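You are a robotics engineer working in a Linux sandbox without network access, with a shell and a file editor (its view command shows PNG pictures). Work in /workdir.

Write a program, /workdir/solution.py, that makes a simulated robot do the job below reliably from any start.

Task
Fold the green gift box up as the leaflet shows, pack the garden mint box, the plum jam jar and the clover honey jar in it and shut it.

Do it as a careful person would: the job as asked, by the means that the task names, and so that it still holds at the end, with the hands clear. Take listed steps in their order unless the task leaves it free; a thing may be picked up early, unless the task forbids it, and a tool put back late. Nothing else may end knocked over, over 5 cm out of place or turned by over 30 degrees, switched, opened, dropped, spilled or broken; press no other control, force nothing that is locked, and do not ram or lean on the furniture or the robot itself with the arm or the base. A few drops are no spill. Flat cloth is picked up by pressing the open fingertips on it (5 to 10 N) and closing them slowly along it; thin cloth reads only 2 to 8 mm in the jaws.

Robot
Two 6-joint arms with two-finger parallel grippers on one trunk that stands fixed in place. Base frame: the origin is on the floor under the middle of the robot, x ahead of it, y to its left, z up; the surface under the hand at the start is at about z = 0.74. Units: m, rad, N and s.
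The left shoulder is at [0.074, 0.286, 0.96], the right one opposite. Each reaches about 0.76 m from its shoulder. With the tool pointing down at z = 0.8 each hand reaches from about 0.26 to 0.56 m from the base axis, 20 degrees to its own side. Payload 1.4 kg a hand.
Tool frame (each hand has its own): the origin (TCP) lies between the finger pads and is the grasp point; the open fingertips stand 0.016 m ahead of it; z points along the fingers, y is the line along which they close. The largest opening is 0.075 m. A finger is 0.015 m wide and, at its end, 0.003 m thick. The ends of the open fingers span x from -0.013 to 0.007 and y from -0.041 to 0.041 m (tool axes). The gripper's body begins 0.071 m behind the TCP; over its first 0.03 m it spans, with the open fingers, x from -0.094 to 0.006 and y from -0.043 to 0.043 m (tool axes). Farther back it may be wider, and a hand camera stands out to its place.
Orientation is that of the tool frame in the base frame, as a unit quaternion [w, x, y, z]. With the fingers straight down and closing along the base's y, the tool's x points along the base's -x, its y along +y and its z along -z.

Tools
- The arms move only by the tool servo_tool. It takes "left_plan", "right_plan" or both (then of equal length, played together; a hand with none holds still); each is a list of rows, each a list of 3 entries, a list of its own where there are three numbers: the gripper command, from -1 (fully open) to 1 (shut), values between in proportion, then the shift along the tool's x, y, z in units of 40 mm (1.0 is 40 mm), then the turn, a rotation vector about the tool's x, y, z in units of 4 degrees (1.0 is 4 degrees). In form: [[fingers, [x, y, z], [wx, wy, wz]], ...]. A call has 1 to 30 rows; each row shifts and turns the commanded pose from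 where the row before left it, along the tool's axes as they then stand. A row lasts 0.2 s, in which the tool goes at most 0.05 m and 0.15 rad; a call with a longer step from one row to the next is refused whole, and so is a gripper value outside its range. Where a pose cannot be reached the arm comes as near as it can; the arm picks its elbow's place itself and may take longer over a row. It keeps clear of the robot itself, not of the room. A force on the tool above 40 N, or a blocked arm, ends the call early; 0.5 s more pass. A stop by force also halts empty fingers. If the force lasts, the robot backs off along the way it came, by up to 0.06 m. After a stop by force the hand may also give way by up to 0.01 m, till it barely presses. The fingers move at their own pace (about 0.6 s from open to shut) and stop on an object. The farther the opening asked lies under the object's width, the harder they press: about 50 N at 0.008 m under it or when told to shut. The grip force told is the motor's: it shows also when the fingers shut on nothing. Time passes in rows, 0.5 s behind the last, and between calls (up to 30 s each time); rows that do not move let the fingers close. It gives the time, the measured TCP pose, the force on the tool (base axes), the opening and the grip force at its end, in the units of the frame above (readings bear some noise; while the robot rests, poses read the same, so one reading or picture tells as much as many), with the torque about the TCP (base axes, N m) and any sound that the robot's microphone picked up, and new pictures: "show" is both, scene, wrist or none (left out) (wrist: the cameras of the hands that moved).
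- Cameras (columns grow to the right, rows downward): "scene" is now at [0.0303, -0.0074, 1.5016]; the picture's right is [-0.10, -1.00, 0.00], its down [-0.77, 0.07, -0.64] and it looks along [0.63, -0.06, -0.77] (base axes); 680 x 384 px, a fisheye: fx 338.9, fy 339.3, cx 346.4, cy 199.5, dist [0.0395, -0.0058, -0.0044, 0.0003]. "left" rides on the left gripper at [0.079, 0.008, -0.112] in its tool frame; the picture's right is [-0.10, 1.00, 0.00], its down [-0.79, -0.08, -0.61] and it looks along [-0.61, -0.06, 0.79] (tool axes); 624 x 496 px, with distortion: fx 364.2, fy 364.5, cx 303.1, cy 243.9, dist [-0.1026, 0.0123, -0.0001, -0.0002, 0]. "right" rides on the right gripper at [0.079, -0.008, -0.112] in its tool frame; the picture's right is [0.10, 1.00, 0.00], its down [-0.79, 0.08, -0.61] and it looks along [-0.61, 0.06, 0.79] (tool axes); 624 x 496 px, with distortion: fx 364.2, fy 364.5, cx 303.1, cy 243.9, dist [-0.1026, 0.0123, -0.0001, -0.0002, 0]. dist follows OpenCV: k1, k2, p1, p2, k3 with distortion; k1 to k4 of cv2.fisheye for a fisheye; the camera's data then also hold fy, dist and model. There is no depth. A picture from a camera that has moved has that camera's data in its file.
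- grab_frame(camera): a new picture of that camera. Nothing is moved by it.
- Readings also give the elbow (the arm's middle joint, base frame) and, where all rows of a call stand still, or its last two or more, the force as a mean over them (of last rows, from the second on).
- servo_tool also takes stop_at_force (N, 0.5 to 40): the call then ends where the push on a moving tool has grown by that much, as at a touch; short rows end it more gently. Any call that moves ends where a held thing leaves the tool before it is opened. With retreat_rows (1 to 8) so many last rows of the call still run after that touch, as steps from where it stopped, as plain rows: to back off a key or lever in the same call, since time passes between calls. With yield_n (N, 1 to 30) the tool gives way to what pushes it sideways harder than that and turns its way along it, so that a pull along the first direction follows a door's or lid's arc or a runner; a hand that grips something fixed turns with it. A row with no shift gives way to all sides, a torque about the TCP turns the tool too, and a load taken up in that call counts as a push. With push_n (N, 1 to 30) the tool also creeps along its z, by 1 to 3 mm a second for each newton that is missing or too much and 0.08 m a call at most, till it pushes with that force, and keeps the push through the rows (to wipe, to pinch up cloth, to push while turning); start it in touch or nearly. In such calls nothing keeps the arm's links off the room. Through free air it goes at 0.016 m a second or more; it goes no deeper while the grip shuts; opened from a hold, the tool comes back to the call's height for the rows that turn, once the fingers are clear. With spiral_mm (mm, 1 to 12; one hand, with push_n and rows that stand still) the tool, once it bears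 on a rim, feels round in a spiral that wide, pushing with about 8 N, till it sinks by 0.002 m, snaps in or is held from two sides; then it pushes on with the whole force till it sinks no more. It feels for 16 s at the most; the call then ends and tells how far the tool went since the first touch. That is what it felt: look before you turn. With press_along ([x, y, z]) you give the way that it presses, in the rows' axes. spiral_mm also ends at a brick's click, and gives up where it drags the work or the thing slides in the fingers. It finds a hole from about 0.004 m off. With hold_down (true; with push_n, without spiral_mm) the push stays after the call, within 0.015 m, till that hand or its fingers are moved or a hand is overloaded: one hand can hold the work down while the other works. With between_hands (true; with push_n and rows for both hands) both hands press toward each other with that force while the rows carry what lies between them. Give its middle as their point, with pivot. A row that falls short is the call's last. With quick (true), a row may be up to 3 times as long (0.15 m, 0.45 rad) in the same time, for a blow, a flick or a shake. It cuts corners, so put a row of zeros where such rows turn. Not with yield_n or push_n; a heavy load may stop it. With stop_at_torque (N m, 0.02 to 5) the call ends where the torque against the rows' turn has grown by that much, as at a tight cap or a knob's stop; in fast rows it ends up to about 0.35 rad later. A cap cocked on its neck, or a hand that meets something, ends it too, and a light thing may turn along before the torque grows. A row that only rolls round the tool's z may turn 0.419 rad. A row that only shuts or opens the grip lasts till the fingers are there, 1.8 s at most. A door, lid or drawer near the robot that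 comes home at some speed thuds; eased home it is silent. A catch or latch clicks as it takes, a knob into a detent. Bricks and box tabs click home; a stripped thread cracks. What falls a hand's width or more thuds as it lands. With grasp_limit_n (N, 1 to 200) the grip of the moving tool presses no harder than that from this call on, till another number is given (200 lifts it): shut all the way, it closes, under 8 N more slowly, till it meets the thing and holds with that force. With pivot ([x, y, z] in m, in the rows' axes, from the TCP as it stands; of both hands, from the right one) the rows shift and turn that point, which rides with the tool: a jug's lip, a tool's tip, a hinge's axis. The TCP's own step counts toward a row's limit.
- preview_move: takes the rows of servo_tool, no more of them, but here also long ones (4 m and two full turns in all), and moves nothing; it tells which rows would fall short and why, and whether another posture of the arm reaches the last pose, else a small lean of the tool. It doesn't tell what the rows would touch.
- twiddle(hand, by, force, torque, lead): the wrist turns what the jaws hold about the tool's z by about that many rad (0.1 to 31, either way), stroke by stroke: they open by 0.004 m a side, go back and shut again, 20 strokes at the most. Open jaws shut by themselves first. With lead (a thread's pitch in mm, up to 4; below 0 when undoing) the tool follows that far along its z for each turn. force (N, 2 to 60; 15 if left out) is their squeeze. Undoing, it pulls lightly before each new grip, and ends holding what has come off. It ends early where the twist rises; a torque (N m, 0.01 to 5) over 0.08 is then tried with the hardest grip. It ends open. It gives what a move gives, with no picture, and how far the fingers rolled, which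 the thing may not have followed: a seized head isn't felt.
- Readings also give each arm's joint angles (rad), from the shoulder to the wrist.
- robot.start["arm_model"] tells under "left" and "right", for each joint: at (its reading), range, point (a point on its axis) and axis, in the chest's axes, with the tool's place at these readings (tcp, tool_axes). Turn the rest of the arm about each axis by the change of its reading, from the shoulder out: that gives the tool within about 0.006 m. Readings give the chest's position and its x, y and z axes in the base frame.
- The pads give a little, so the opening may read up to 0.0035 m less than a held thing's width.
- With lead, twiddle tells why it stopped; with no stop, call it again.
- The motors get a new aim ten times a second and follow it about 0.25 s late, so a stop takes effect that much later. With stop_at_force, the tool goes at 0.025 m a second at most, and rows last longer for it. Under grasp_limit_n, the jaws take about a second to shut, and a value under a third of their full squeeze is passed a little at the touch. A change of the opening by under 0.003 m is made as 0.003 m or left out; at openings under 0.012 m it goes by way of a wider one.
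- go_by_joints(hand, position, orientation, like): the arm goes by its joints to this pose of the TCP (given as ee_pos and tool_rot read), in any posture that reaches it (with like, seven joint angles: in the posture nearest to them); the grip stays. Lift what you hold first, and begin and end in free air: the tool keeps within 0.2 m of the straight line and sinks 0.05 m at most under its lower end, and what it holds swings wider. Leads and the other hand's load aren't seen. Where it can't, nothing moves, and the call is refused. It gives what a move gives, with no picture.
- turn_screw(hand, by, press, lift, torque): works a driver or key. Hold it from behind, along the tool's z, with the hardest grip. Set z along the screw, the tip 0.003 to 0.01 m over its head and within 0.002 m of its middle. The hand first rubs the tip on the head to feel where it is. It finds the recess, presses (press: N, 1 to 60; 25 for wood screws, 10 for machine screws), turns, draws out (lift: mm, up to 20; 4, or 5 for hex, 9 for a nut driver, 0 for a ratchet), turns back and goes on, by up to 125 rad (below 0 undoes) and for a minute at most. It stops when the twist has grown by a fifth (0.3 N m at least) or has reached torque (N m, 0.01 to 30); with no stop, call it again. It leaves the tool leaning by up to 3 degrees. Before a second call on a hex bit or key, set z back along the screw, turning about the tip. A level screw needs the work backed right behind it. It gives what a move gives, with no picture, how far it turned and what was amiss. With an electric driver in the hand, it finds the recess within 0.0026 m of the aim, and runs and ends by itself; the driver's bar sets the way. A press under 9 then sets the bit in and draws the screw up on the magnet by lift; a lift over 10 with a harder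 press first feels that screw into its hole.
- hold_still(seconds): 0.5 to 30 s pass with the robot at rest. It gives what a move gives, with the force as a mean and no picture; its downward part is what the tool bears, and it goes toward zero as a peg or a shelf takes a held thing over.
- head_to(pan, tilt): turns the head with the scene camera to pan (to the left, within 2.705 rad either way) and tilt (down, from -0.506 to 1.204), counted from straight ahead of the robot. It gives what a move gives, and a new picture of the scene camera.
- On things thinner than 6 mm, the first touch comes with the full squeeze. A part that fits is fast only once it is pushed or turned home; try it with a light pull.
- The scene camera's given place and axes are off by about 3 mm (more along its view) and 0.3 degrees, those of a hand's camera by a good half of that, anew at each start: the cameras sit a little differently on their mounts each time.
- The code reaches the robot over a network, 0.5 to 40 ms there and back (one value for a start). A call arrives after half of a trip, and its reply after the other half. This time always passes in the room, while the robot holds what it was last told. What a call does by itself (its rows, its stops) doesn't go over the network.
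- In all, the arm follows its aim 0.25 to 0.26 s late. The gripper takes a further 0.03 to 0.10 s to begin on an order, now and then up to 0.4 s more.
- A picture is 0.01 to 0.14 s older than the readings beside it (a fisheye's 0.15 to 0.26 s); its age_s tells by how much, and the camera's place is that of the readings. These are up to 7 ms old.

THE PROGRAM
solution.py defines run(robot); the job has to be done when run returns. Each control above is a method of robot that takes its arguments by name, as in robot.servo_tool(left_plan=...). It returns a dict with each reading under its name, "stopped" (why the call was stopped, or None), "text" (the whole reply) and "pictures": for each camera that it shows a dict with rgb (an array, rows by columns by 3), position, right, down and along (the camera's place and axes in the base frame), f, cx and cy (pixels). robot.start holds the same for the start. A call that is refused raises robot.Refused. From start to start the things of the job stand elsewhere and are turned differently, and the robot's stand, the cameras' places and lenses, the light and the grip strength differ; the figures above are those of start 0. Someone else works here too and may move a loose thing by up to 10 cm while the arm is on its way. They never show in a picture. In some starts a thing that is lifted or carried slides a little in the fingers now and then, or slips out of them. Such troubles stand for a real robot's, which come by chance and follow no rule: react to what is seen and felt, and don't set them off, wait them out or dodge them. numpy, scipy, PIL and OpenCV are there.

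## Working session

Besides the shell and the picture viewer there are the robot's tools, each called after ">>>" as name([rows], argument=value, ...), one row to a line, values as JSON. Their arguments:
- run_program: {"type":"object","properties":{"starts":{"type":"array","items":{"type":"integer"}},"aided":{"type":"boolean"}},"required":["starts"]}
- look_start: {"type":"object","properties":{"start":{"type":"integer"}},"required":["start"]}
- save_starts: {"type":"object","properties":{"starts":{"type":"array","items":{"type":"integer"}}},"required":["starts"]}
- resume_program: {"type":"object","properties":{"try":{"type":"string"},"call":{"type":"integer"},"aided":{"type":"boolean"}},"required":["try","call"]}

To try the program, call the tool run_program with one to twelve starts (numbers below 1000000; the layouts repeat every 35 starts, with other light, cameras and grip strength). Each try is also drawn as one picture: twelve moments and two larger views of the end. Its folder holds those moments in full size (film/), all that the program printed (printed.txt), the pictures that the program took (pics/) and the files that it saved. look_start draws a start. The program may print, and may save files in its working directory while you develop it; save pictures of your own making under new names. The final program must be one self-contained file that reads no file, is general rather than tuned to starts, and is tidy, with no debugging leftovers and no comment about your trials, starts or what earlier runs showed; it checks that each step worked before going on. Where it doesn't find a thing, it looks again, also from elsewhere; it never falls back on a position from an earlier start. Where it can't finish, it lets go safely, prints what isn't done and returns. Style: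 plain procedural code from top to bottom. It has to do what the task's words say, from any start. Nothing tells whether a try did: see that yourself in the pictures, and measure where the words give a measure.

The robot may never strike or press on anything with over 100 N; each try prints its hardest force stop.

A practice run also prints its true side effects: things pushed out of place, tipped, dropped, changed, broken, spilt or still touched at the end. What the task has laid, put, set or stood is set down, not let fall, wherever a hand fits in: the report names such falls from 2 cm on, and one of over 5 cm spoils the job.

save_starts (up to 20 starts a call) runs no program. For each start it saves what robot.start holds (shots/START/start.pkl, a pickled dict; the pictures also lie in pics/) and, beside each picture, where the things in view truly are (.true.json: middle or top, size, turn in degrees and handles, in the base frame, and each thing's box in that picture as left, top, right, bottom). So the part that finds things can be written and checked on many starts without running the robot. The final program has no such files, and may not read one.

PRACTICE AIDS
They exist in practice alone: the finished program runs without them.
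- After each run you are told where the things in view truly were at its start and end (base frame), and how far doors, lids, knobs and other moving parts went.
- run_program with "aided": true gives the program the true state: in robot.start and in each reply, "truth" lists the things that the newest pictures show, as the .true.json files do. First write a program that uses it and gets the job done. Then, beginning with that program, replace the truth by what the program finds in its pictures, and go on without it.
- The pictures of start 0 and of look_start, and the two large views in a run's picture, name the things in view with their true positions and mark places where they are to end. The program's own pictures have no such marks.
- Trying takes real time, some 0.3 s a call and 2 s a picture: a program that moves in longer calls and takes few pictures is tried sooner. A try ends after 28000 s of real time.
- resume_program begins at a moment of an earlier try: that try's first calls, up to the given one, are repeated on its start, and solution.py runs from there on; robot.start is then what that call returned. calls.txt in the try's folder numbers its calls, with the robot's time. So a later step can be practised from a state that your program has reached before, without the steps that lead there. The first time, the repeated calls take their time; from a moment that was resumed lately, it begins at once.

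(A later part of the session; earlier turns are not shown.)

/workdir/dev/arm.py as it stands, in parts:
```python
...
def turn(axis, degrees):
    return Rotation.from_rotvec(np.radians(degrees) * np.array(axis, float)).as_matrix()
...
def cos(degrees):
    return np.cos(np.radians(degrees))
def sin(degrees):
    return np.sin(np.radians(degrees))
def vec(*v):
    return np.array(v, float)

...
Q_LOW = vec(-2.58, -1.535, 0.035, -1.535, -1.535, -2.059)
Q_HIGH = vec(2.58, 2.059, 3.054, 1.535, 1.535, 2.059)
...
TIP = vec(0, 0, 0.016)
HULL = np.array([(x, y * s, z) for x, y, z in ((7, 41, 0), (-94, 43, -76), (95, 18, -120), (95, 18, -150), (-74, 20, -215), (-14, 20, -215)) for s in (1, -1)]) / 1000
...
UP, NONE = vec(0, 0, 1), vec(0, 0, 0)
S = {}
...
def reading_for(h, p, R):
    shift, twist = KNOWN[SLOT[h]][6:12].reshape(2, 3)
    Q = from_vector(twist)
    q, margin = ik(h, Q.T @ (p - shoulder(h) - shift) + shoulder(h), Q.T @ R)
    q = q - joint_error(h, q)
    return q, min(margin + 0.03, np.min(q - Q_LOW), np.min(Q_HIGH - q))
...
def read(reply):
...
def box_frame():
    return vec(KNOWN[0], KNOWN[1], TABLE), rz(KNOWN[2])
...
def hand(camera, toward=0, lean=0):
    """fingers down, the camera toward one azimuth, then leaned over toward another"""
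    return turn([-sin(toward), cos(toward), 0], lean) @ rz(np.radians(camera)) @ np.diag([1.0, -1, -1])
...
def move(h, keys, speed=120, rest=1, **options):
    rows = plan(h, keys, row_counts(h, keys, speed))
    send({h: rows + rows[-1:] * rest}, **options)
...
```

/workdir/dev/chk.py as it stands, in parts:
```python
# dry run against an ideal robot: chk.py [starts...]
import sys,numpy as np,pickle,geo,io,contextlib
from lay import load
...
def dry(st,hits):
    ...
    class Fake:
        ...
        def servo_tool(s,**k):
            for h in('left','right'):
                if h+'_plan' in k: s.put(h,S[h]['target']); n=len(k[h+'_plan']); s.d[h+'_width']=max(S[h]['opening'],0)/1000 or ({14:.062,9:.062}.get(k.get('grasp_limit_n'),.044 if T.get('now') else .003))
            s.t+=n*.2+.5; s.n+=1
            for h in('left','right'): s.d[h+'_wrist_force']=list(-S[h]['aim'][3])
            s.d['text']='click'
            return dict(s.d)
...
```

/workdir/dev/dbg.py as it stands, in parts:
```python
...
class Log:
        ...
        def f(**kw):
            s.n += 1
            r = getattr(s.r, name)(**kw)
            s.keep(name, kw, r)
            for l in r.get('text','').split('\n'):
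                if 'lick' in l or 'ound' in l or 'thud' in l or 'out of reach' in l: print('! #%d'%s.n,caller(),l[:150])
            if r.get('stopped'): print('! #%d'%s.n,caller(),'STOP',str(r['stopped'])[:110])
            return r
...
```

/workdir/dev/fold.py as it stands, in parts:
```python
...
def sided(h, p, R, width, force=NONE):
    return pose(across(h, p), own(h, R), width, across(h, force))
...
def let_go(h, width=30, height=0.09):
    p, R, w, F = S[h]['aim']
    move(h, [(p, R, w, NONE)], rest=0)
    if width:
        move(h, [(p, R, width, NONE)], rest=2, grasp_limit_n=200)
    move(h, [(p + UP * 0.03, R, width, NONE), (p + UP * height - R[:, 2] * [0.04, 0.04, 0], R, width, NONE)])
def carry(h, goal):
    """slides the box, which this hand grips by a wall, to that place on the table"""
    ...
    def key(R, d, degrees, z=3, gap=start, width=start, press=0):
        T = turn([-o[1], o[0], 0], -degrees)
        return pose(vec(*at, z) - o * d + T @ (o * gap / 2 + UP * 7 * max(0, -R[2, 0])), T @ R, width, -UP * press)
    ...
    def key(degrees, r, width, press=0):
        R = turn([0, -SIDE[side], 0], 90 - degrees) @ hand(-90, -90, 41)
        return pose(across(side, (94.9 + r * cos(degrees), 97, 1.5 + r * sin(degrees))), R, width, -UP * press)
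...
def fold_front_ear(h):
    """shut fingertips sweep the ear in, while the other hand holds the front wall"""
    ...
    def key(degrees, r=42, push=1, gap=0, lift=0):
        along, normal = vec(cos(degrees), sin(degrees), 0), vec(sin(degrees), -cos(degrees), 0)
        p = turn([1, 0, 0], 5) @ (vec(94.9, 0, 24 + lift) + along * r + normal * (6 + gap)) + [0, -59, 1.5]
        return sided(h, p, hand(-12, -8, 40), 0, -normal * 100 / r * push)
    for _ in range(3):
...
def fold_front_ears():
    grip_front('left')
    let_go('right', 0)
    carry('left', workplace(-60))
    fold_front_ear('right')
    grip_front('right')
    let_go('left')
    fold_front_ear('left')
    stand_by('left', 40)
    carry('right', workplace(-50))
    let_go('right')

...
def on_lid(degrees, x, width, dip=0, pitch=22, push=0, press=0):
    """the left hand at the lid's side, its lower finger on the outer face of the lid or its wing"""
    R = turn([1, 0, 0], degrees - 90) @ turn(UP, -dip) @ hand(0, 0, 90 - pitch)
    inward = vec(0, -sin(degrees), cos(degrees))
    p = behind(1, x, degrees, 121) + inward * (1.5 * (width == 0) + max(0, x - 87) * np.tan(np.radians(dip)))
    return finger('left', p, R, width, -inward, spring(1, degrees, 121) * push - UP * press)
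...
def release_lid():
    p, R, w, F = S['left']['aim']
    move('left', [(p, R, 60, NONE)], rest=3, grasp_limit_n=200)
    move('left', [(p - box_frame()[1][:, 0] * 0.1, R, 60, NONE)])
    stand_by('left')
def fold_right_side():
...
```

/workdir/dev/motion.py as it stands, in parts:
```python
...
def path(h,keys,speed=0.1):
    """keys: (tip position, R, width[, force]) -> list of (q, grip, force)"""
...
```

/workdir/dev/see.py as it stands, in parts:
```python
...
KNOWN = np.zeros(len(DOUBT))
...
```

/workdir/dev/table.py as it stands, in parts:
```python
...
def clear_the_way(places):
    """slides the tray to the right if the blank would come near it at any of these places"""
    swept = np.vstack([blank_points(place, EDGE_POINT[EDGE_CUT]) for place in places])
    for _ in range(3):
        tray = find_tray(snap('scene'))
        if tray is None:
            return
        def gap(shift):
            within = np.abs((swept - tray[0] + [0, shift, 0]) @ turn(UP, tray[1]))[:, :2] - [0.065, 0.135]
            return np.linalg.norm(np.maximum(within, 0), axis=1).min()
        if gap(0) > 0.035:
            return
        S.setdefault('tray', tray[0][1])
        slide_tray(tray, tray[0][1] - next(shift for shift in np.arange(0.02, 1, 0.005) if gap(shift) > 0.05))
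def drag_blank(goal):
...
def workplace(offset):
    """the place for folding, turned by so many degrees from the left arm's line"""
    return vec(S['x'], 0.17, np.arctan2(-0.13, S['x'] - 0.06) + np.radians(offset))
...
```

```bash
cd /workdir/dev && ls old old/e && grep -n "def " old/fold_v3.py && sed -n '/^def pack\|^ITEMS/,$p' old/fold_v3.py
```

```text
old:
an1.py
an11.py
an2.py
an3.py
an4.py
an6.py
an7.py
an8.py
an9.py
arm_v3.py
base.py
dbg_v3.py
e
e1.py
e10.py
e11.py
e2.py
e3.py
e4.py
e5.py
e6.py
e7.py
e8.py
e9.py
fold_v1.py
fold_v2.py
fold_v3.py
lib0.py
m0.jpg
m1.jpg
m2.jpg
m3.jpg
mont.py
mont2.py
motion.py
see_v3.py

old/e:
e12.py
e13.py
e14.py
e15.py
e16.py
e17.py
e18.py
e19.py
e20.py
e21.py
e22.py
e23.py
e24.py
e25.py
e26.py
e27.py
e28.py
e29.py
e30.py
e31.py
e32.py
e33.py
e34.py
e35.py
e36.py
e37.py
e38.py
e39.py
e40.py
e41.py
g1.py
g10.py
g11.py
g12.py
g13.py
g2.py
g3.py
g4.py
g5.py
g6.py
g7.py
g8.py
g9.py
3:def pinch(h, crease, out, length, R, tilt, inside=7, strokes=1):
6:    def key(d, angle, z=3, gap=start, width=start, press=0):
24:def hold(h, p, R, press=25):
30:def let_go(h, height=90):
33:def finger(p, R, width, which, force=(0, 0, 0)):
36:def behind(wall, x, angle, r):
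39:def spring(wall, angle, r):
42:def lid_key(h, p, R, width, which, force):
44:def on_lid(h, angle, x, width, dip=0, pitch=22, push=0, press=0):
50:def raise_lid(h):
52:    def low(x, z, width=40, press=0):
67:def on_front(angle, r, width, lean, force=(0, 0, 0), shift=(0, 0, 0)):
69:def brace(h, force):
72:def overfold_front(top):
85:def own(h, R):
88:def across(h, v):
90:def on_wall(h, angle, r, width, press=0):
92:def grip_front(h, angle=85):
98:def release_lid(h):
102:def release(h, height=80):
107:def on_ear(h, wall, angle, r=42, push=1, gap=0, lift=0):
117:def fold_ear(h, wall, top):
128:def on_inner(h, outer, inner, r=45):
133:def side_key(h, p, lean, width, force=(0, 0, 0), pitch=30):
136:def roll_side(h, lid=True):
151:def grip_side(h, y=-12, pitch=30):
156:def latch(h):
157:    def clamp(width, press, z=16, rest=3, grip=200):
180:def on_flat_ear(side, angle, r, width, press=0):
183:def flip_ear(side, top):
195:def carry(h, x, y, yaw):
210:def pack(name, foot, azimuth):
229:def on_wing(h, angle, gap=0, push=1, d=42):
234:def fold_wing(h, top):
241:def lid_point(x, lid, s, off=0):
243:def tuck_point(x, lid, tuck, d, off=0):
246:def on_tuck(lid, tuck, width, force=(0, 0, 0), out=0, off=0):
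249:def fold_tuck():
257:def astride(lid, tuck, roll, width, push=0, draw=0, gap=0):
261:def on_top(lid, roll, width, press=0, gap=0):
263:def backstop(gap, push=0, out=0):
265:def leave_tuck():
269:def shut_lid():
ITEMS = {'garden mint box': (45, (38, 5), -90, 36, 12, 8, 14), 'plum jam jar': (43, (-42, -17), -80, 33, 22, 9, 30), 'clover honey jar': (43, (-16, 26), -80, 44, 24, 11, 30)}
def pack(name, foot, azimuth):
    h = 'right'
    size, place, toward, lean, up, beyond, squeeze = ITEMS[name]
    R = hand(azimuth, azimuth, lean)
    p = foot + vec(-cos(azimuth) * beyond, -sin(azimuth) * beyond, up) / 1000
    none = np.zeros(3)
    travel(h, (p + [0, 0, 0.12], R, 68, none))
    move(h, [(p + [0, 0, 0.04], R, 68, none)]); settle(h)
    move(h, [(p, R, 68, none)], speed=60); settle(h); where(h, 'at')
    move(h, [(p, R, 0, none)], rest=5, grasp_limit_n=squeeze); where(h, 'grip')
    move(h, [(p + [0, 0, 0.09], R, 0, none)], speed=100)
    R, x, y = hand(toward, toward, lean), place[0] - cos(toward) * beyond, place[1] - sin(toward) * beyond
    move(h, [pose((190, -20, up + 95), R, 0), pose((x, y - 6, up + 95), R, 0)], speed=150); settle(h); where(h, 'over')
    move(h, [pose((x, y, up + 14), R, 0)], speed=70); settle(h); where(h, 'low')
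    move(h, [pose((x, y, up + 2), R, 0, (0, 0, -3))], speed=30); where(h, 'set')
    move(h, [pose((x, y, up + 2), R, size + 9)], rest=2, grasp_limit_n=200)
    move(h, [pose((x, y - 8, up + 30), R, size + 9), pose((x, y - 20, up + 100), R, size + 9), pose((190, -20, up + 100), R, size + 9)])

# ---------------------------------------------------------------- the lid
def on_wing(h, angle, gap=0, push=1, d=42):
    along, normal = vec(cos(angle), -sin(angle), 0), vec(sin(angle), cos(angle), 0)
    toward = np.interp(angle, [0, 40, 140], [-12, -22, -90])
    R = hand(toward, toward, np.interp(angle, [0, 140], [42, 56]))
    return pose(across(h, vec(87.1, 60, 123) + along * d + normal * (5 + gap)), own(h, R), 0, across(h, -normal * 3 * push))
def fold_wing(h, top):
    travel(h, on_wing(h, 0, 22, 0, 100))
    move(h, [on_wing(h, 0, 22, 0, 80), on_wing(h, 0, 22, 0)]); settle(h, 2.5)
    move(h, [on_wing(h, a) for a in np.linspace(0, top, 12)], speed=70)
    settle(h, 2.5, 2); where(h); truth(('scene', h))
    wait(4)
    move(h, [on_wing(h, a, push=0) for a in (140, 115, 95)] + [on_wing(h, 80, 20, 0, 60)])
def lid_point(x, lid, s, off=0):
    return vec(x, 60 - s * sin(lid) + off * cos(lid), 64.5 + s * cos(lid) + off * sin(lid))
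def tuck_point(x, lid, tuck, d, off=0):
    a = lid + tuck
    return lid_point(x, lid, 114.4) + vec(0, off * cos(a) - d * sin(a), d * cos(a) + off * sin(a))
def on_tuck(lid, tuck, width, force=(0, 0, 0), out=0, off=0):
    R = turn([1, 0, 0], lid + tuck) @ hand(0, 0, 65)
    return pose(tuck_point(45 + out * sin(65), lid, tuck, 24 + out * cos(65), off), R, width, force)
def fold_tuck():
    h = 'right'
    travel(h, on_tuck(0, 0, 50, out=90))
    move(h, [on_tuck(0, 0, 50)]); settle(h)
    move(h, [on_tuck(0, 0, 0)], rest=5, grasp_limit_n=40); where(h, 'tuck')
    move(h, [on_tuck(0, 0, 0, (0, 0, -7))] + [on_tuck(-2, a, 0, (0, 2, -7)) for a in (15, 40, 65, 90)], speed=90); where(h); truth()
    wait(2)
    move(h, [on_tuck(a, 84 - 1.1 * a, 0, (0, -f, -g)) for a, f, g in ((8, 3, 7), (18, 3, 6), (28, 1, 5), (36, 0, 4))], speed=70); settle(h, 3); where(h); truth()
def astride(lid, tuck, roll, width, push=0, draw=0, gap=0):
    """the right hand astride the lid's front crease, its front finger on the tuck flap"""
    R, a = turn([1, 0, 0], roll) @ hand(0, 0, 50), lid + tuck
    return finger(tuck_point(3, lid, tuck, 32, 3 + gap), R, width, [0, -1, 0], vec(0, -cos(a), -sin(a)) * push + vec(0, -sin(a), cos(a)) * draw)
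def on_top(lid, roll, width, press=0, gap=0):
    return finger(lid_point(3, lid, 92, 3 + gap), turn([1, 0, 0], roll) @ hand(0, 0, 50), width, [0, 1, 0], -vec(0, cos(lid), sin(lid)) * press)
def backstop(gap, push=0, out=0):
    return pose((-10 - out, 66 + gap, 36), turn([1, 0, 0], -15) @ hand(180, 180, 25), 0, (0, -push, 0))
def leave_tuck():
    move('right', [on_tuck(22, 52, 0)], rest=0)
    move('right', [on_tuck(22, 52, 30, off=8)], rest=2, grasp_limit_n=200)
    move('right', [on_tuck(22, 52, 30, out=80, off=8)])
def shut_lid():
    a = truth(set_box=True)
    lid, tuck = a.get('lid', 14), a.get('tuck', 49); expect(lid=lid, tuck=tuck)
    move('right', [pose(tuck_point(130, lid, tuck, 32, 50), hand(0, 0, 55), 44), astride(lid, tuck, 0, 44, gap=30)])
    move('right', [astride(lid, tuck, 0, 44, gap=8)]); settle('right')
    move('right', [astride(lid, tuck, 0, 44), astride(27, 54, 4, 44, 1), astride(38, 62, 8, 44, 2)], speed=50); settle('right', 2.5, 2); where('right'); truth(set_box=True); expect(lid=38, tuck=62)
    travel('left', pose((-190, 50, 90), hand(180, 180, 30), 0))
    move('left', [backstop(14, out=150), backstop(14, out=40), backstop(8)]); settle('left')
    move('left', [backstop(0)], speed=40); settle('left'); where('left'); truth()
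    mark('u')
    for l, t, roll, width, push, draw, back in ((45, 75, 15, 46, 3.5, -0.5, 2), (50, 95, 25, 44, 6, 0, 4), (54, 112, 30, 42, 6.5, 2, 5), (61, 117, 30, 40, 6.5, 3, 5.5), (71, 111, 28, 46, 5.5, 3, 4.5)):
        move_both([backstop(0, back)], [astride(l, t, roll, width, push, draw)], speed=50); settle('right', 2.5, 2)
        where('left'); where('right'); truth(('scene', 'right')); expect(lid=l, tuck=t)
    move_both([backstop(0)], [on_top(75, 15, 72, 3)], speed=50, grasp_limit_n=200); where('right'); truth(); expect(lid=90, tuck=90)
    move('right', [on_top(83, 8, 75, 6), on_top(91, 5, 75, 12)], speed=40); bear('right', 15); where('right'); truth()
    move('left', [backstop(12), backstop(14, out=150), pose((-190, 50, 110), hand(180, 180, 30), 0)])
    wait(5)
    move('right', [on_top(90, 5, 75, 0, 5), on_top(90, 5, 75, 0, 90)]); truth()
    wait(20); truth(('scene', 'right'))
```

```bash
cd /workdir/dev && for f in e37 e38 e39 e40 e41; do echo "## $f"; cat old/e/$f.py; done; cat f2.py
```

```text
## e37
def main(robot):
    grip_front('right',88); carry('right',0.395,0.17,-103); release('right'); truth(set_box=True)
    travel('right',pose((200,-20,150),hand(-20,-20,40),75))
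    hold('left',(15,32),own('left',hand(0,-30,30)),14); truth(set_box=True)
    raise_lid(); a=truth(set_box=True); expect(back=76,right_wing=0)
    if a.get('B',70)<60: return
    mark('b')
    let_go('left',110)
    travel('left',pose((-200,0,130),hand(-90,-90,30),0)); truth(set_box=True)
    roll_side('left'); expect(back=88); truth(set_box=True)
    mark('q')
    if not latch('left'): return
    mark('l')
    move('left',[side_key('left',(80,0,90),0,30,pitch=40)],grasp_limit_n=200); truth(set_box=True)
    grip_side('left'); release_lid('right'); truth(set_box=True); expect(front=87,back=87,left_outer=90,left_top=90,left_inner=90,left_back_ear=90,left_front_ear=90)
    carry('left',0.415,0.17,-90); truth(set_box=True)
    mark('a')
    travel('right',pose((230,-20,170),hand(-45,-45,40),0))
    roll_side('right',False)
    mark('q2')
    latch('right')
    move('right',[side_key('right',(80,0,90),0,30,pitch=40)],grasp_limit_n=200); truth(set_box=True)
    mark('r')
## e38
def main(robot):
    if not latch('left'): return
    mark('l')
    move('left',[side_key('left',(80,0,90),0,30,pitch=40)],grasp_limit_n=200); truth(set_box=True)
    grip_side('left'); release_lid('right'); truth(set_box=True); expect(front=87,back=87,left_outer=90,left_top=90,left_inner=90,left_back_ear=90,left_front_ear=90)
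    carry('left',0.415,0.17,-90); truth(set_box=True)
    mark('a')
    travel('right',pose((230,-20,170),hand(-45,-45,40),0))
    roll_side('right',False)
    mark('q2')
    latch('right')
    move('right',[side_key('right',(80,0,90),0,30,pitch=40)],grasp_limit_n=200); truth(set_box=True)
    mark('r')
## e39
def main(robot):
    latch('right')
    move('right',[side_key('right',(80,0,90),0,30,pitch=40)],grasp_limit_n=200); truth(set_box=True)
    expect(outer=90,top=90,inner=90,ear=90,right_wing=4)
    mark('r')
## e40
def main(robot):
    move('right',[side_key('right',(110,-20,120),0,30,pitch=40),pose((250,-30,150),hand(-90,-90,30),68)])
    carry('left',0.385,0.17,-80)
    release('left',100); travel('left',pose((-220,20,150),hand(-150,-150,30),0)); truth(set_box=True)
    pack('garden mint box',vec(0.359,-0.195,0.745),232)
    pack('plum jam jar',vec(0.505,-0.274,0.745),175)
    pack('clover honey jar',vec(0.432,-0.234,0.745),180)
    truth(set_box=True)
    r=robot.grab_frame(camera='scene')
    for x in r.get('truth',[]):
        if x['name'] in ITEMS: print(x['name'],local(x['centre']).round(),x.get('yaw'),x.get('tilt'))
    mark('k')
    grip_side('right'); truth(set_box=True)
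    carry('right',0.43,0.17,-90); truth(set_box=True)
    fold_wing('left',168); truth(set_box=True); expect(left_wing=100)
    grip_side('left',-16,46); release('right',100); truth(set_box=True)
    fold_wing('right',168); truth(set_box=True); expect(right_wing=100)
    p,R,w,F=S['left']['aim']; move('left',[(p,R,30,F*0)],rest=2,grasp_limit_n=200); move('left',[(p+[-0.03,0,0.05],R,30,F*0),(p+[-0.03,0.1,0.1],R,30,F*0)])
    mark('w')
    travel('right',pose((190,40,250),hand(0,0,50),50))
    fold_tuck()
    shut_lid()
## e41
def main(robot):
    shut_lid()
from feas import *
import feas
def worst2(K,high):
    m=(9,'')
    for h,p,R,w in K:
        if p[2]>75 and not high: continue
        pw,Rw,_,_=pose(p,R); q,mm=ik(h,pw-Rw@TIP,Rw); W=pw+PTS@Rw.T
        lim=np.minimum(q-Q_LOW,Q_HIGH-q); j=lim.argmin()
        if q[2]<0.75: c=((mm if mm<0 else q[2]-0.65)*1,h[0]+'D'); m=min(m,c)
        m=min(m,(lim[j],h[0]+str(j+1)))
        b=min((W[:,0]+np.clip(abs(W[:,1])-.25,0,.1)*.6).min()-0.19,pw[0]-0.245)
        m=min(m,(b*4+0.06,h[0]+'B'))
    return m
def tab(name,f,offs=(-75,-65,-55,-45),xs=(.35,.38,.41),ys=(.17,.21,.25,.29,.33),high=False):
    K=keys(f); K=K[::max(1,len(K)//25)]; print(name,' offsets',offs)
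    for y in ys:
        s=''
        for o in offs:
            for x in xs:
                cal5(x,y,np.degrees(np.arctan2(y-.3,x-.06))+o); m,why=worst2(K,high)
                s+='   .  ' if m>0.12 else '%s%+3.0f '%(why,np.degrees(m))
            s+='|'
        print(' %.2f'%y,s)
if __name__=='__main__':
  for n,f,*a in [('R inner',lambda:pinch('left',(168.2,0),0,60.3,hand(-90,-90,6),55,5)),('front',lambda:pinch('left',(-35,-59),-90,62.6,hand(180),48,5)),('L inner',lambda:pinch('left',(-168.2,0),180,60.3,hand(-90,-90,20),55,5)),
   ('L wing',lambda:pinch('left',(-87.1,190),180,53.4,hand(-90,-90,30),50,5)),('R back ear',lambda:(pinch('left',(94.9,86),0,54.5,hand(-90,-90,10),58,5),flip_ear(1,148))),('L back ear',lambda:(pinch('left',(-94.9,86),180,54.5,hand(-90,-90,20),58,5),flip_ear(-1,148))),
   ('R hold',lambda:hold('right',(82,16),hand(0,-20,39),28)),('overfold',lambda:(S['right'].update(aim=pose((0,0,200),hand(0))),overfold_front(156))),('R ear',lambda:(grip_front('left',88),fold_ear('right',-1,142))),('L ear',lambda:(grip_front('right',88),fold_ear('left',-1,142))),
   ('R hold2',lambda:hold('right',(-15,32),hand(0,-30,30),14)),('L lid',lambda:(raise_lid('left'),rec('left',on_lid('left',94,78,0))),1),('R roll',lambda:(roll_side('right',False),latch('right')),1)]: tab(n,f,high=bool(a),ys=(.17,.23,.28,.33))
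```

```bash
cd /workdir/dev && python3 - <<'E'
s=open('chk.py').read()
s=s.replace("({14:.062,9:.062}.get(k.get('grasp_limit_n'),.044 if T.get('now') else .003))","({14:.062,9:.062}.get(k.get('grasp_limit_n'),.044 if T.get('now') else .009 if 'grip_side' in [f.name for f in traceback.extract_stack()] else .003))").replace("import sys,","import traceback,sys,")
open('chk.py','w').write(s)
E
./mk left && time python3 chk.py 7 2 29 f; cat geo.py | head -80
```

```text
"<string>", line 1079, in wrapped
  File "<string>", line 208, in move
  File "<string>", line 191, in plan
  File "<string>", line 125, in target
RuntimeError: a place is out of the left arm's reach

7 sim time, calls [371. 187.]
"<string>", line 1079, in wrapped
  File "<string>", line 208, in move
  File "<string>", line 191, in plan
  File "<string>", line 125, in target
RuntimeError: a place is out of the left arm's reach

2 sim time, calls [349. 177.]
"<string>", line 1079, in wrapped
  File "<string>", line 208, in move
  File "<string>", line 191, in plan
  File "<string>", line 125, in target
RuntimeError: a place is out of the left arm's reach

29 sim time, calls [367. 187.]
slide_tray:21<clear_the_way:13 r.f-/clove 6@7, r.f+/clove 6@29
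bear:8<slide_tray:22 r.f-/clove 6@7, r.f+/clove 6@29
slide_tray:23<clear_the_way:13 r.f-/clove 6@7, r.f+/clove 6@29
travel:7<pinch:11 l.f-/BODY 189@7, l.plate/BODY 188@7
pinch:17<bend_flaps:3 l.f-/BODY 189@7, l.plate/BODY 188@7
pinch:19<bend_flaps:3 l.f-/BODY 189@7, l.plate/BODY 188@7
flip_back_ear:13<fold_back_ears:3 l.plate/table 8@7, l.plate/base 7@7
travel:7<raise_front:6 l.plate/BODY 188@7
raise_front:8 l.plate/BODY 188@7, hands 16@7
brace:2<raise_front:10 hands 16@7
raise_front:11 hands 14@2
raise_front:12 hands 19@7
brace:2<raise_front:15 hands 19@7
travel:6<fold_front_ear:9 l.f-/BODY 167@7, l.plate/BODY 166@7, l.wrist/BODY 173@7, l.cam/BODY 159@7
travel:7<fold_front_ear:9 l.f-/BODY 183@7, l.plate/BODY 166@7, l.wrist/BODY 173@7, l.cam/BODY 159@7
fold_front_ear:10<fold_front_ears:7 l.plate/BODY 177@7, l.wrist/BODY 184@7, l.cam/BODY 170@7
raise_back:13 l.plate/table 5@2
raise_back:15 l.cam/left inner 8@2
clamp:1<latch_side:9 r.plate/right front ear 8@7, r.plate/right outer 5@7, r.plate/right top 2@7, r.plate/right inner 1@7
bear:8<latch_side:10 r.plate/right front ear 8@7, r.plate/right outer 5@7, r.plate/right top 2@7, r.plate/right inner 1@7
clamp:1<latch_side:12 r.plate/right front ear 8@7, r.plate/right outer 5@7, r.plate/right top 2@7, r.plate/right inner 1@7
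bear:8<latch_side:13 r.plate/right front ear 8@7, r.plate/right outer 5@7, r.plate/right top 2@7, r.plate/right inner 1@7
clamp:1<latch_side:14 r.plate/right front ear 8@7, r.plate/right outer 5@7, r.plate/right top 2@7, r.plate/right inner 1@7
clamp:1<latch_side:15 r.plate/right front ear 8@7, r.plate/right outer 5@7, r.plate/right top 2@7, r.plate/right inner 1@7
clamp:1<latch_side:16 r.plate/right front ear 8@7, r.plate/right outer 5@7, r.plate/right top 2@7, r.plate/right inner 1@7
clamp:1<latch_side:17 r.plate/right front ear 8@7, r.plate/right outer 5@7, r.plate/right top 2@7, r.plate/right inner 1@7
bear:8<latch_side:18 r.plate/right front ear 8@7, r.plate/right outer 5@7, r.plate/right top 2@7, r.plate/right inner 1@7
clamp:1<<genexpr>:0 r.plate/right front ear 8@7, r.plate/right outer 5@7, r.plate/right top 2@7, r.plate/right inner 1@7
clamp:1<latch_side:21 r.plate/right front ear 8@7, r.plate/right outer 5@7, r.plate/right top 2@7, r.plate/right inner 1@7
latch_side:23<fold_right_side:2 r.plate/right top 4@2, r.plate/right inner 5@2, r.plate/right outer 9@2
release_lid:3<fold_left_side:2 l.q6 0@7
roll_side:6<fold_right_side:1 r.plate/plum  6@2
# offline clearance checks and drawings
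import numpy as np, cv2
from scipy.spatial import cKDTree
exec(''.join(open('/workdir/dev/'+f).read() for f in ('arm.py','vis.py','see.py')))
def boxpts(x0,x1,y0,y1,z0,z1,s=8):
    g=np.stack(np.meshgrid(*[np.linspace(a,b,int(abs(b-a)/s)+2) for a,b in((x0,x1),(y0,y1),(z0,z1))]),-1).reshape(-1,3); return g
import functools
def gripper(w): return gripper_(int(round(max(w,0)/4)*4))
@functools.cache
def gripper_(w):
    P={}
    for k,s in(('f+',1),('f-',-1)):
        L=[]
        for z in np.r_[np.arange(16,-20,-2.),np.arange(-20,-61,-4)]:
            xl=np.interp(-z,[-16,0,22,37,50],[-4,-18,-40,-60,-92]); th=3+(16-z)*.34
            for x in np.linspace(xl,7,int((7-xl)/3)+2):
                t=th*np.interp(x,[xl,max(xl+.1,-10)],[0.4,1]) if xl<-12 else th
                L+=[(x,s*(w/2+u),z) for u in(0,t/2,t)]
        P[k]=np.array(L)
    P['plate']=np.vstack([boxpts(-94,7,-43,43,-80,-60),boxpts(-80,0,-w/2-27,w/2+27,-68,-58,12)])
    a=np.linspace(0,6.28,20); P['wrist']=np.array([(-44+30*np.cos(t),30*np.sin(t),z) for t in a for z in np.arange(-80,-200,-10)])
    P['cam']=np.vstack([boxpts(70,95,-18,18,-135,-100),np.linspace((0,0,-160),(80,0,-125),12)])
    for k in P: P[k]=P[k]-[0,0,16]
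    return P
def place(p,R,w,h=None):
    G={k:v@R.T+np.array(p,float) for k,v in gripper(w).items()}
    if h:
        pw,Rw,_,_=pose(p,R); q,m=reading_for(h,pw-Rw@TIP,Rw); J,A,_=frames(h,q); J=local(J)
        L=[]
        A=A@box_frame()[1]
        for a,b,r in((J[3],J[4],33),(J[2],J[3],33),(J[4]-A[4]*35,J[4]-A[4]*100,33)):
            d=(b-a)/np.linalg.norm(b-a); u=np.cross(d,[.3,.5,.8]);u/=np.linalg.norm(u); v=np.cross(d,u)
            L+=[a+(b-a)*t+r*(np.cos(f)*u+np.sin(f)*v) for t in np.linspace(0,1,14) for f in np.linspace(0,6,10)]
        G['arm']=np.array(L[:280]); G['motor']=np.array(L[280:])
    return G
def margin(h,p,R):
    pw,Rw,_,_=pose(p,R); q,m=reading_for(h,pw-Rw@TIP,Rw); return round(float(m),2),q.round(2)
def panel_dist(P,angles):
    out={}
    for n,(R,t) in folded(angles).items():
        Q=(P-t)@R; poly=np.array(PANELS[n][3],float); a=poly;b=np.roll(poly,-1,0); d=b-a
        s=np.clip(((Q[:,None,:2]-a)*d).sum(2)/(d*d).sum(1),0,1); e=np.linalg.norm(Q[:,None,:2]-a-s[...,None]*d,axis=2).min(1)
        cr=d[:,0]*(Q[:,None,1]-a[:,1])-d[:,1]*(Q[:,None,0]-a[:,0]); ins=(cr>=0).all(1)|(cr<=0).all(1)
        out[n]=np.hypot(np.where(ins,0,e),np.maximum(np.abs(Q[:,2]-1.5)-1.5,0)).min()
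    return out
def clear(G,angles,other=None,lim=12):
    s=[]
    for k,P in G.items():
        if P[:,2].min()<lim and k[0]!='f': s.append('%s/table %.0f'%(k,P[:,2].min()))
        s+=['%s/%s %.0f'%(k,n,d) for n,d in panel_dist(P,angles).items() if d<lim]
        if other:
            for k2,P2 in other.items():
                d=cKDTree(P).query(P2)[0].min()
                if d<30: s.append('%s~%s %.0f'%(k,k2,d))
    return ', '.join(s)
def draw(scenes,views=((-90,0),(180,0),(-90,90)),k=0.9,c=(0,30,70),size=(370,300)):
    rows=[]
    for angles,Gs in scenes:
        ims=[]
        for az,el in views:
            f=vec(cos(az)*cos(el),sin(az)*cos(el),sin(el)); r=vec(-sin(az),cos(az),0); u=np.cross(f,r)
            im=np.full((size[1],size[0],3),255,np.uint8); pr=lambda P:np.int32(np.c_[(P-c)@r*k+size[0]/2,size[1]/2-(P-c)@u*k])
            for G,col in zip(Gs,((200,80,0),(0,0,220))):
                for n,P in G.items():
                    if n not in('cam','arm'): cv2.polylines(im,[cv2.convexHull(pr(P))],1,col)
                    else:
                        for x,y in pr(P): cv2.circle(im,(int(x),int(y)),0,col)
            for n,(R,t) in folded(angles).items():
                cv2.polylines(im,[pr(np.c_[np.array(PANELS[n][3],float),np.full(len(PANELS[n][3]),1.5)]@R.T+t)],1,(0,130,0),1,cv2.LINE_AA)
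            ims.append(im)
        rows.append(np.hstack(ims))
    cv2.imwrite('/workdir/dev/t.png',np.vstack(rows))
S.update(left={},right={}); KNOWN[:3]=0.37,0.17,-1.57 tray shift -0.10 to -0.26
29 tray shift -0.02 to -0.28

real	0m42.461s
user	0m41.425s
sys	0m0.150s
```

```bash
cd /workdir/dev && grep -A1 'File' out.txt | grep -v '^--' | tail -12; cat feas.py
```

```text
  File "<string>", line 1110, in run
  File "<string>", line 1024, in fold_left_side
  File "<string>", line 1017, in release_lid
  File "<string>", line 1079, in wrapped
  File "<string>", line 208, in move
  File "<string>", line 191, in plan
  File "<string>", line 125, in target
RuntimeError: a place is out of the left arm's reach
from geo import *
import geo,sys
G=vars(geo); KEYS=[]
def rec(h,k):
    p,R,w,F=k; KEYS.append((h,local(p),box_frame()[1].T@R,w)); S[h]['aim']=k
G.update(move=lambda h,keys,*a,**k:[rec(h,x) for x in keys],travel=rec,move_both=lambda l,r,*a,**k:([rec('left',x) for x in l],[rec('right',x) for x in r]),
  settle=lambda *a,**k:0,where=lambda *a,**k:0,truth=lambda *a,**k:{},wait=lambda *a:0,bear=lambda *a:20,mark=lambda n:0,tip=lambda h:S[h]['aim'][:2])
S['last']='click'
for h in SIDE: S[h].update(width=58,aim=pose((0,0,200),hand(0)))
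PTS=np.array([(95,18,-150),(95,-18,-150),(95,0,-116),(70,0,-116),(-94,43,-76),(-94,-43,-76),(7,60,-76),(7,-60,-76),(-14,0,-200),(-74,0,-200),(-44,30,-200),(-44,-30,-200)])/1000
def keys(f):
    KEYS.clear(); cal5(); f(); return list(KEYS)
def worst(K):
    m=9;b=9
    for h,p,R,w in K:
        if p[2]>75 and not HIGH: continue
        pw,Rw,_,_=pose(p,R); m=min(m,ik(h,pw-Rw@TIP,Rw)[1]); W=pw+PTS@Rw.T
        b=min(b,(W[:,0]+np.clip(abs(W[:,1])-.25,0,.1)*.6).min()-0.2,pw[0]-0.25)
    return m,b
def table(name,f,xs=(.33,.36,.39,.42,.45,.48),ys=(.14,.18,.22,.26,.30),yaws=(-120,-105,-90,-75,-60),high=False):
    global HIGH; HIGH=high; K=keys(f); K=K[::max(1,len(K)//25)]
    print(name)
    for y in ys:
        s=''
        for yaw in yaws:
            for x in xs:
                cal5(x,y,yaw); m,b=worst(K); s+='.' if m<0 else 'b' if b<0 else '%d'%min(9,m*20+.99)
            s+=' '
        print('  %.2f'%y,s)
def side_by(names):
    import io,contextlib
    cols=[]
    for n,f,*a in names:
        b=io.StringIO()
        with contextlib.redirect_stdout(b): table(n,f,high=bool(a))
        cols.append([l.ljust(43) for l in b.getvalue().split('\n')[:-1]])
    for i in range(0,len(cols),3):
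        for r in zip(*cols[i:i+3]): print(''.join(r))
if __name__=='__main__':
  print('blocks: yaw -120..-60; chars: x .33...48')
  side_by([('R inner',lambda:pinch('left',(168.2,0),0,60.3,hand(-90,-90,6),55,5)),('front',lambda:pinch('left',(-35,-59),-90,62.6,hand(180),48,5)),('L inner',lambda:pinch('left',(-168.2,0),180,60.3,hand(-90),55,5)),
   ('L wing',lambda:pinch('left',(-87.1,190),180,53.4,hand(-90,-90,22),50,5)),('R back ear',lambda:(pinch('left',(94.9,86),0,54.5,hand(-90,-90,10),58,5),flip_ear(1,148))),('L back ear',lambda:(pinch('left',(-94.9,86),180,54.5,hand(-90,-90,10),58,5),flip_ear(-1,148))),
   ('R hold',lambda:hold('right',(82,16),hand(0,-20,39),28)),('overfold',lambda:(S['right'].update(aim=pose((0,0,200),hand(0))),overfold_front(156))),('R ear',lambda:(grip_front('left',88),fold_ear('right',-1,142))),('L ear',lambda:(grip_front('right',88),fold_ear('left',-1,142))),
   ('R hold2',lambda:hold('right',(-15,32),hand(0,-30,30),14)),('L lid',lambda:(raise_lid('left'),rec('left',on_lid('left',94,78,0))),1),('R roll',lambda:(roll_side('right',False),latch('right')),1),('L roll',lambda:(grip_side('right'),roll_side('left',False),latch('left')),1)])
```

```bash
cd /workdir/dev && cat > tq.py <<'E'
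# helper: load library without robot, ideal calibration
import numpy as np
src=''.join(open('/workdir/dev/'+f).read() for f in ('arm.py','vis.py','see.py','table.py','fold.py','items.py','lid.py') if __import__('os').path.exists('/workdir/dev/'+f))
exec(src); S.update(left={},right={},bent=set())
np.set_printoptions(suppress=True,linewidth=200,precision=2)
def show(h,key,t=''):
    p,R=key[:2]; q,m=reading_for(h,p-R@TIP,R); print(t,'m %.2f'%m,np.degrees(q).round(),'hull x %.0f'%(np.min(p[0]+HULL@R[0])*1000),'tip',(p*1000).round())
E
python3 - <<'E'
exec(open('/workdir/dev/tq.py').read())
for x in (.35,.37,.395):
    S['x']=x; KNOWN[:3]=workplace(-50); print(x,np.degrees(KNOWN[2]))
    for a in (77,94): show('left',on_lid(a,78,0),a)
    for pitch in (10,22,35,50): show('left',on_lid(90,160,60,pitch=pitch),'out %d'%pitch)
    for dip in (-15,15): show('left',on_lid(90,160,60,dip=dip),'dip %d'%dip)
    KNOWN[:3]=0.41,0.17,np.radians(-88)
show('left',on_lid(90,78,0),'carried')
show('left',on_lid(90,160,60),'carried')
print(np.degrees(Q_LOW),np.degrees(Q_HIGH))
E
```

```text
0.35 -74.14554196042167
77 m 0.32 [ 20.  35. 101.  65.  67.  99.] hull x 342 tip [414. 266. 866.]
94 m 0.27 [ 21.  18. 125.  45.  68. 103.] hull x 299 tip [378. 256. 869.]
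out 10 m -0.72 [ 41.  42. 108.  97.  63. 159.] hull x 260 tip [336. 331. 869.]
out 22 m -0.31 [ 37.  29. 114.  79.  60. 136.] hull x 264 tip [336. 330. 869.]
out 35 m 0.04 [ 31.  17. 119.  65.  52. 116.] hull x 271 tip [337. 328. 868.]
out 50 m 0.33 [ 23.   8. 122.  56.  40.  99.] hull x 274 tip [337. 327. 867.]
dip -15 m -0.56 [ 34.  42.  94.  98.  51. 150.] hull x 310 tip [353. 343. 869.]
dip 15 m 0.12 [ 39.  12. 134.  53.  67. 111.] hull x 205 tip [321. 317. 869.]
0.37 -72.75097634278764
77 m 0.36 [19. 36. 99. 62. 68. 95.] hull x 356 tip [431. 268. 866.]
94 m 0.35 [ 20.  19. 124.  39.  68.  96.] hull x 313 tip [396. 257. 869.]
out 10 m -0.67 [ 39.  43. 106.  96.  66. 156.] hull x 271 tip [352. 331. 869.]
out 22 m -0.23 [ 35.  29. 112.  76.  62. 131.] hull x 276 tip [352. 329. 869.]
out 35 m 0.12 [ 30.  18. 117.  62.  53. 111.] hull x 283 tip [353. 328. 868.]
out 50 m 0.39 [ 22.  10. 120.  54.  40.  96.] hull x 286 tip [353. 327. 867.]
dip -15 m -0.52 [ 33.  43.  91.  97.  53. 148.] hull x 325 tip [369. 343. 869.]
dip 15 m 0.29 [ 37.  11. 135.  45.  68. 101.] hull x 217 tip [338. 317. 869.]
0.395 -71.2092261342228
77 m 0.35 [18. 38. 95. 59. 68. 89.] hull x 374 tip [454. 270. 866.]
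94 m 0.35 [ 18.  21. 121.  33.  68.  89.] hull x 331 tip [418. 258. 869.]
out 10 m -0.59 [ 37.  43. 103.  94.  69. 152.] hull x 286 tip [373. 330. 869.]
out 22 m -0.12 [ 33.  30. 110.  72.  64. 125.] hull x 292 tip [373. 329. 869.]
out 35 m 0.22 [ 28.  20. 115.  59.  54. 106.] hull x 299 tip [374. 327. 868.]
out 50 m 0.46 [ 20.  13. 116.  52.  40.  92.] hull x 303 tip [374. 326. 867.]
dip -15 m -0.46 [ 31.  45.  87.  97.  55. 144.] hull x 344 tip [389. 343. 869.]
dip 15 m 0.35 [ 34.  11. 135.  34.  68.  90.] hull x 234 tip [359. 316. 869.]
carried m -0.03 [ 14.  47.  79.  81.  65. 120.] hull x 422 tip [466. 247. 869.]
carried m -0.38 [ 26.  52.  73. 100.  58. 140.] hull x 391 tip [435. 328. 869.]
[-147.82  -87.95    2.01  -87.95  -87.95 -117.97] [147.82 117.97 174.98  87.95  87.95 117.97]
```

```bash
cd /workdir/dev && python3 - <<'E'
s=open('fold.py').read()
s=s.replace("""    p, R, w, F = S['left']['aim']
    move('left', [(p, R, 60, NONE)], rest=3, grasp_limit_n=200)
    move('left', [(p - box_frame()[1][:, 0] * 0.1, R, 60, NONE)])
""","""    move('left', [(*S['left']['aim'][:2], 50, NONE)], rest=3, grasp_limit_n=200)
    move('left', [on_lid(96, 165, 50, pitch=52)])
""")
s=s.replace("""    let_go('left')
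    fold_front_ear('left')""","""    let_go('left')
    carry('right', workplace(-74))
    fold_front_ear('left')""")
open('fold.py','w').write(s)
s=open('table.py').read()
s=s.replace("if gap(0) > 0.035:","if gap(0) > 0.045:").replace("if gap(shift) > 0.05))","if gap(shift) > 0.06))")
open('table.py','w').write(s)
E
./mk left && time python3 chk.py 7 2 29 f 2>&1 | grep -v 'latch_side\|genexpr'
```

```text
7 tray shift -0.11 to -0.27
2 tray shift -0.03 to -0.28
29 tray shift -0.03 to -0.29
7 sim time, calls [426. 215.]
2 sim time, calls [422. 215.]
29 sim time, calls [421. 215.]
slide_tray:21<clear_the_way:13 r.f-/clove 6@2, r.f+/clove 6@29
bear:8<slide_tray:22 r.f-/clove 6@2, r.f+/clove 6@29
slide_tray:23<clear_the_way:13 r.f-/clove 6@2, r.f+/clove 6@29
travel:7<pinch:11 l.f-/BODY 189@7, l.plate/BODY 188@7
pinch:17<bend_flaps:3 l.f-/BODY 189@7, l.plate/BODY 188@7
pinch:19<bend_flaps:3 l.f-/BODY 189@7, l.plate/BODY 188@7
flip_back_ear:13<fold_back_ears:3 l.plate/table 8@7, l.plate/base 7@7
travel:7<raise_front:6 l.plate/BODY 188@7
raise_front:8 l.plate/BODY 188@7, hands 16@7
brace:2<raise_front:10 hands 16@7
raise_front:12 hands 19@7
brace:2<raise_front:15 hands 19@7
travel:6<fold_front_ear:9 l.q6 0@7
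travel:7<fold_front_ear:9 l.q6 1@7
fold_front_ear:10<fold_front_ears:8 l.q6 3@7
fold_front_ear:11<fold_front_ears:8 l.q6 4@7
fold_front_ear:14<fold_front_ears:8 l.q6 2@7
raise_back:13 l.plate/table 5@7
raise_back:15 l.cam/left inner 8@2
carry:10<fold_left_side:4 r.plate/lid 0@7, r.plate/tuck 10@7, r.plate/right wing 0@7, r.motor/tuck 0@7
carry:12<fold_left_side:4 r.plate/lid 0@7, r.plate/right wing 0@7, r.motor/tuck 0@7
slide_tray:27<clear_the_way:13 r.f-/clove 7@2
raise_front:11 hands 14@2
real	0m48.687s
user	0m47.770s
sys	0m0.098s
```

```bash
cd /workdir/dev && python3 - <<'E'
exec(open('/workdir/dev/tq.py').read())
def key(h,degrees,cam,tow,lean, r=42, push=1, gap=0, lift=0):
        along, normal = vec(cos(degrees), sin(degrees), 0), vec(sin(degrees), -cos(degrees), 0)
        p = turn([1, 0, 0], 5) @ (vec(94.9, 0, 24 + lift) + along * r + normal * (6 + gap)) + [0, -59, 1.5]
        return sided(h, p, hand(cam, tow, lean), 0, -normal * 100 / r * push)
for x in (.35,.37):
  S['x']=x
  for cam,tow,lean in ((-12,-8,40),(-12,-8,30),(-25,-8,40),(-25,-15,32),(0,0,32)):
    s=''
    for off in (-60,-64,-68,-72,-76):
        KNOWN[:3]=workplace(off); ks=[key('left',-28,cam,tow,lean,gap=20)]+[key('left',a,cam,tow,lean) for a in (-28,0,45,90,142)]
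        s+='  %5.2f %3.0f'%(min(reading_for('left',p-R@TIP,R)[1] for p,R,*_ in ks),min(np.min(p[0]+HULL@R[0]) for p,R,*_ in ks)*1000)
    print(x,cam,tow,lean,s)
E
```

```text
0.35 -12 -8 40    0.31 171   0.26 190   0.18 209   0.10 218   0.02 228
0.35 -12 -8 30    0.28 173   0.35 192   0.36 209   0.28 218   0.20 228
0.35 -25 -8 40    0.35 152   0.43 171   0.41 190   0.33 210   0.26 228
0.35 -25 -15 32    0.25 147   0.32 165   0.40 183   0.47 202   0.40 222
0.35 0 0 32    0.28 193   0.19 201   0.11 207   0.03 213  -0.05 220
0.37 -12 -8 40    0.35 184   0.34 203   0.25 222   0.16 235   0.08 244
0.37 -12 -8 30    0.33 187   0.40 205   0.42 224   0.33 235   0.25 244
0.37 -25 -8 40    0.39 166   0.47 184   0.48 203   0.40 223   0.32 243
0.37 -25 -15 32    0.30 161   0.37 178   0.44 196   0.52 215   0.46 235
0.37 0 0 32    0.34 211   0.25 219   0.16 224   0.08 231   0.00 237
```

```bash
cd /workdir/dev && sed -i "s/workplace(-74)/workplace(-68)/; s/hand(-12, -8, 40)/hand(-12, -8, 36)/" fold.py && ./mk left
```

```text
(no output)
```

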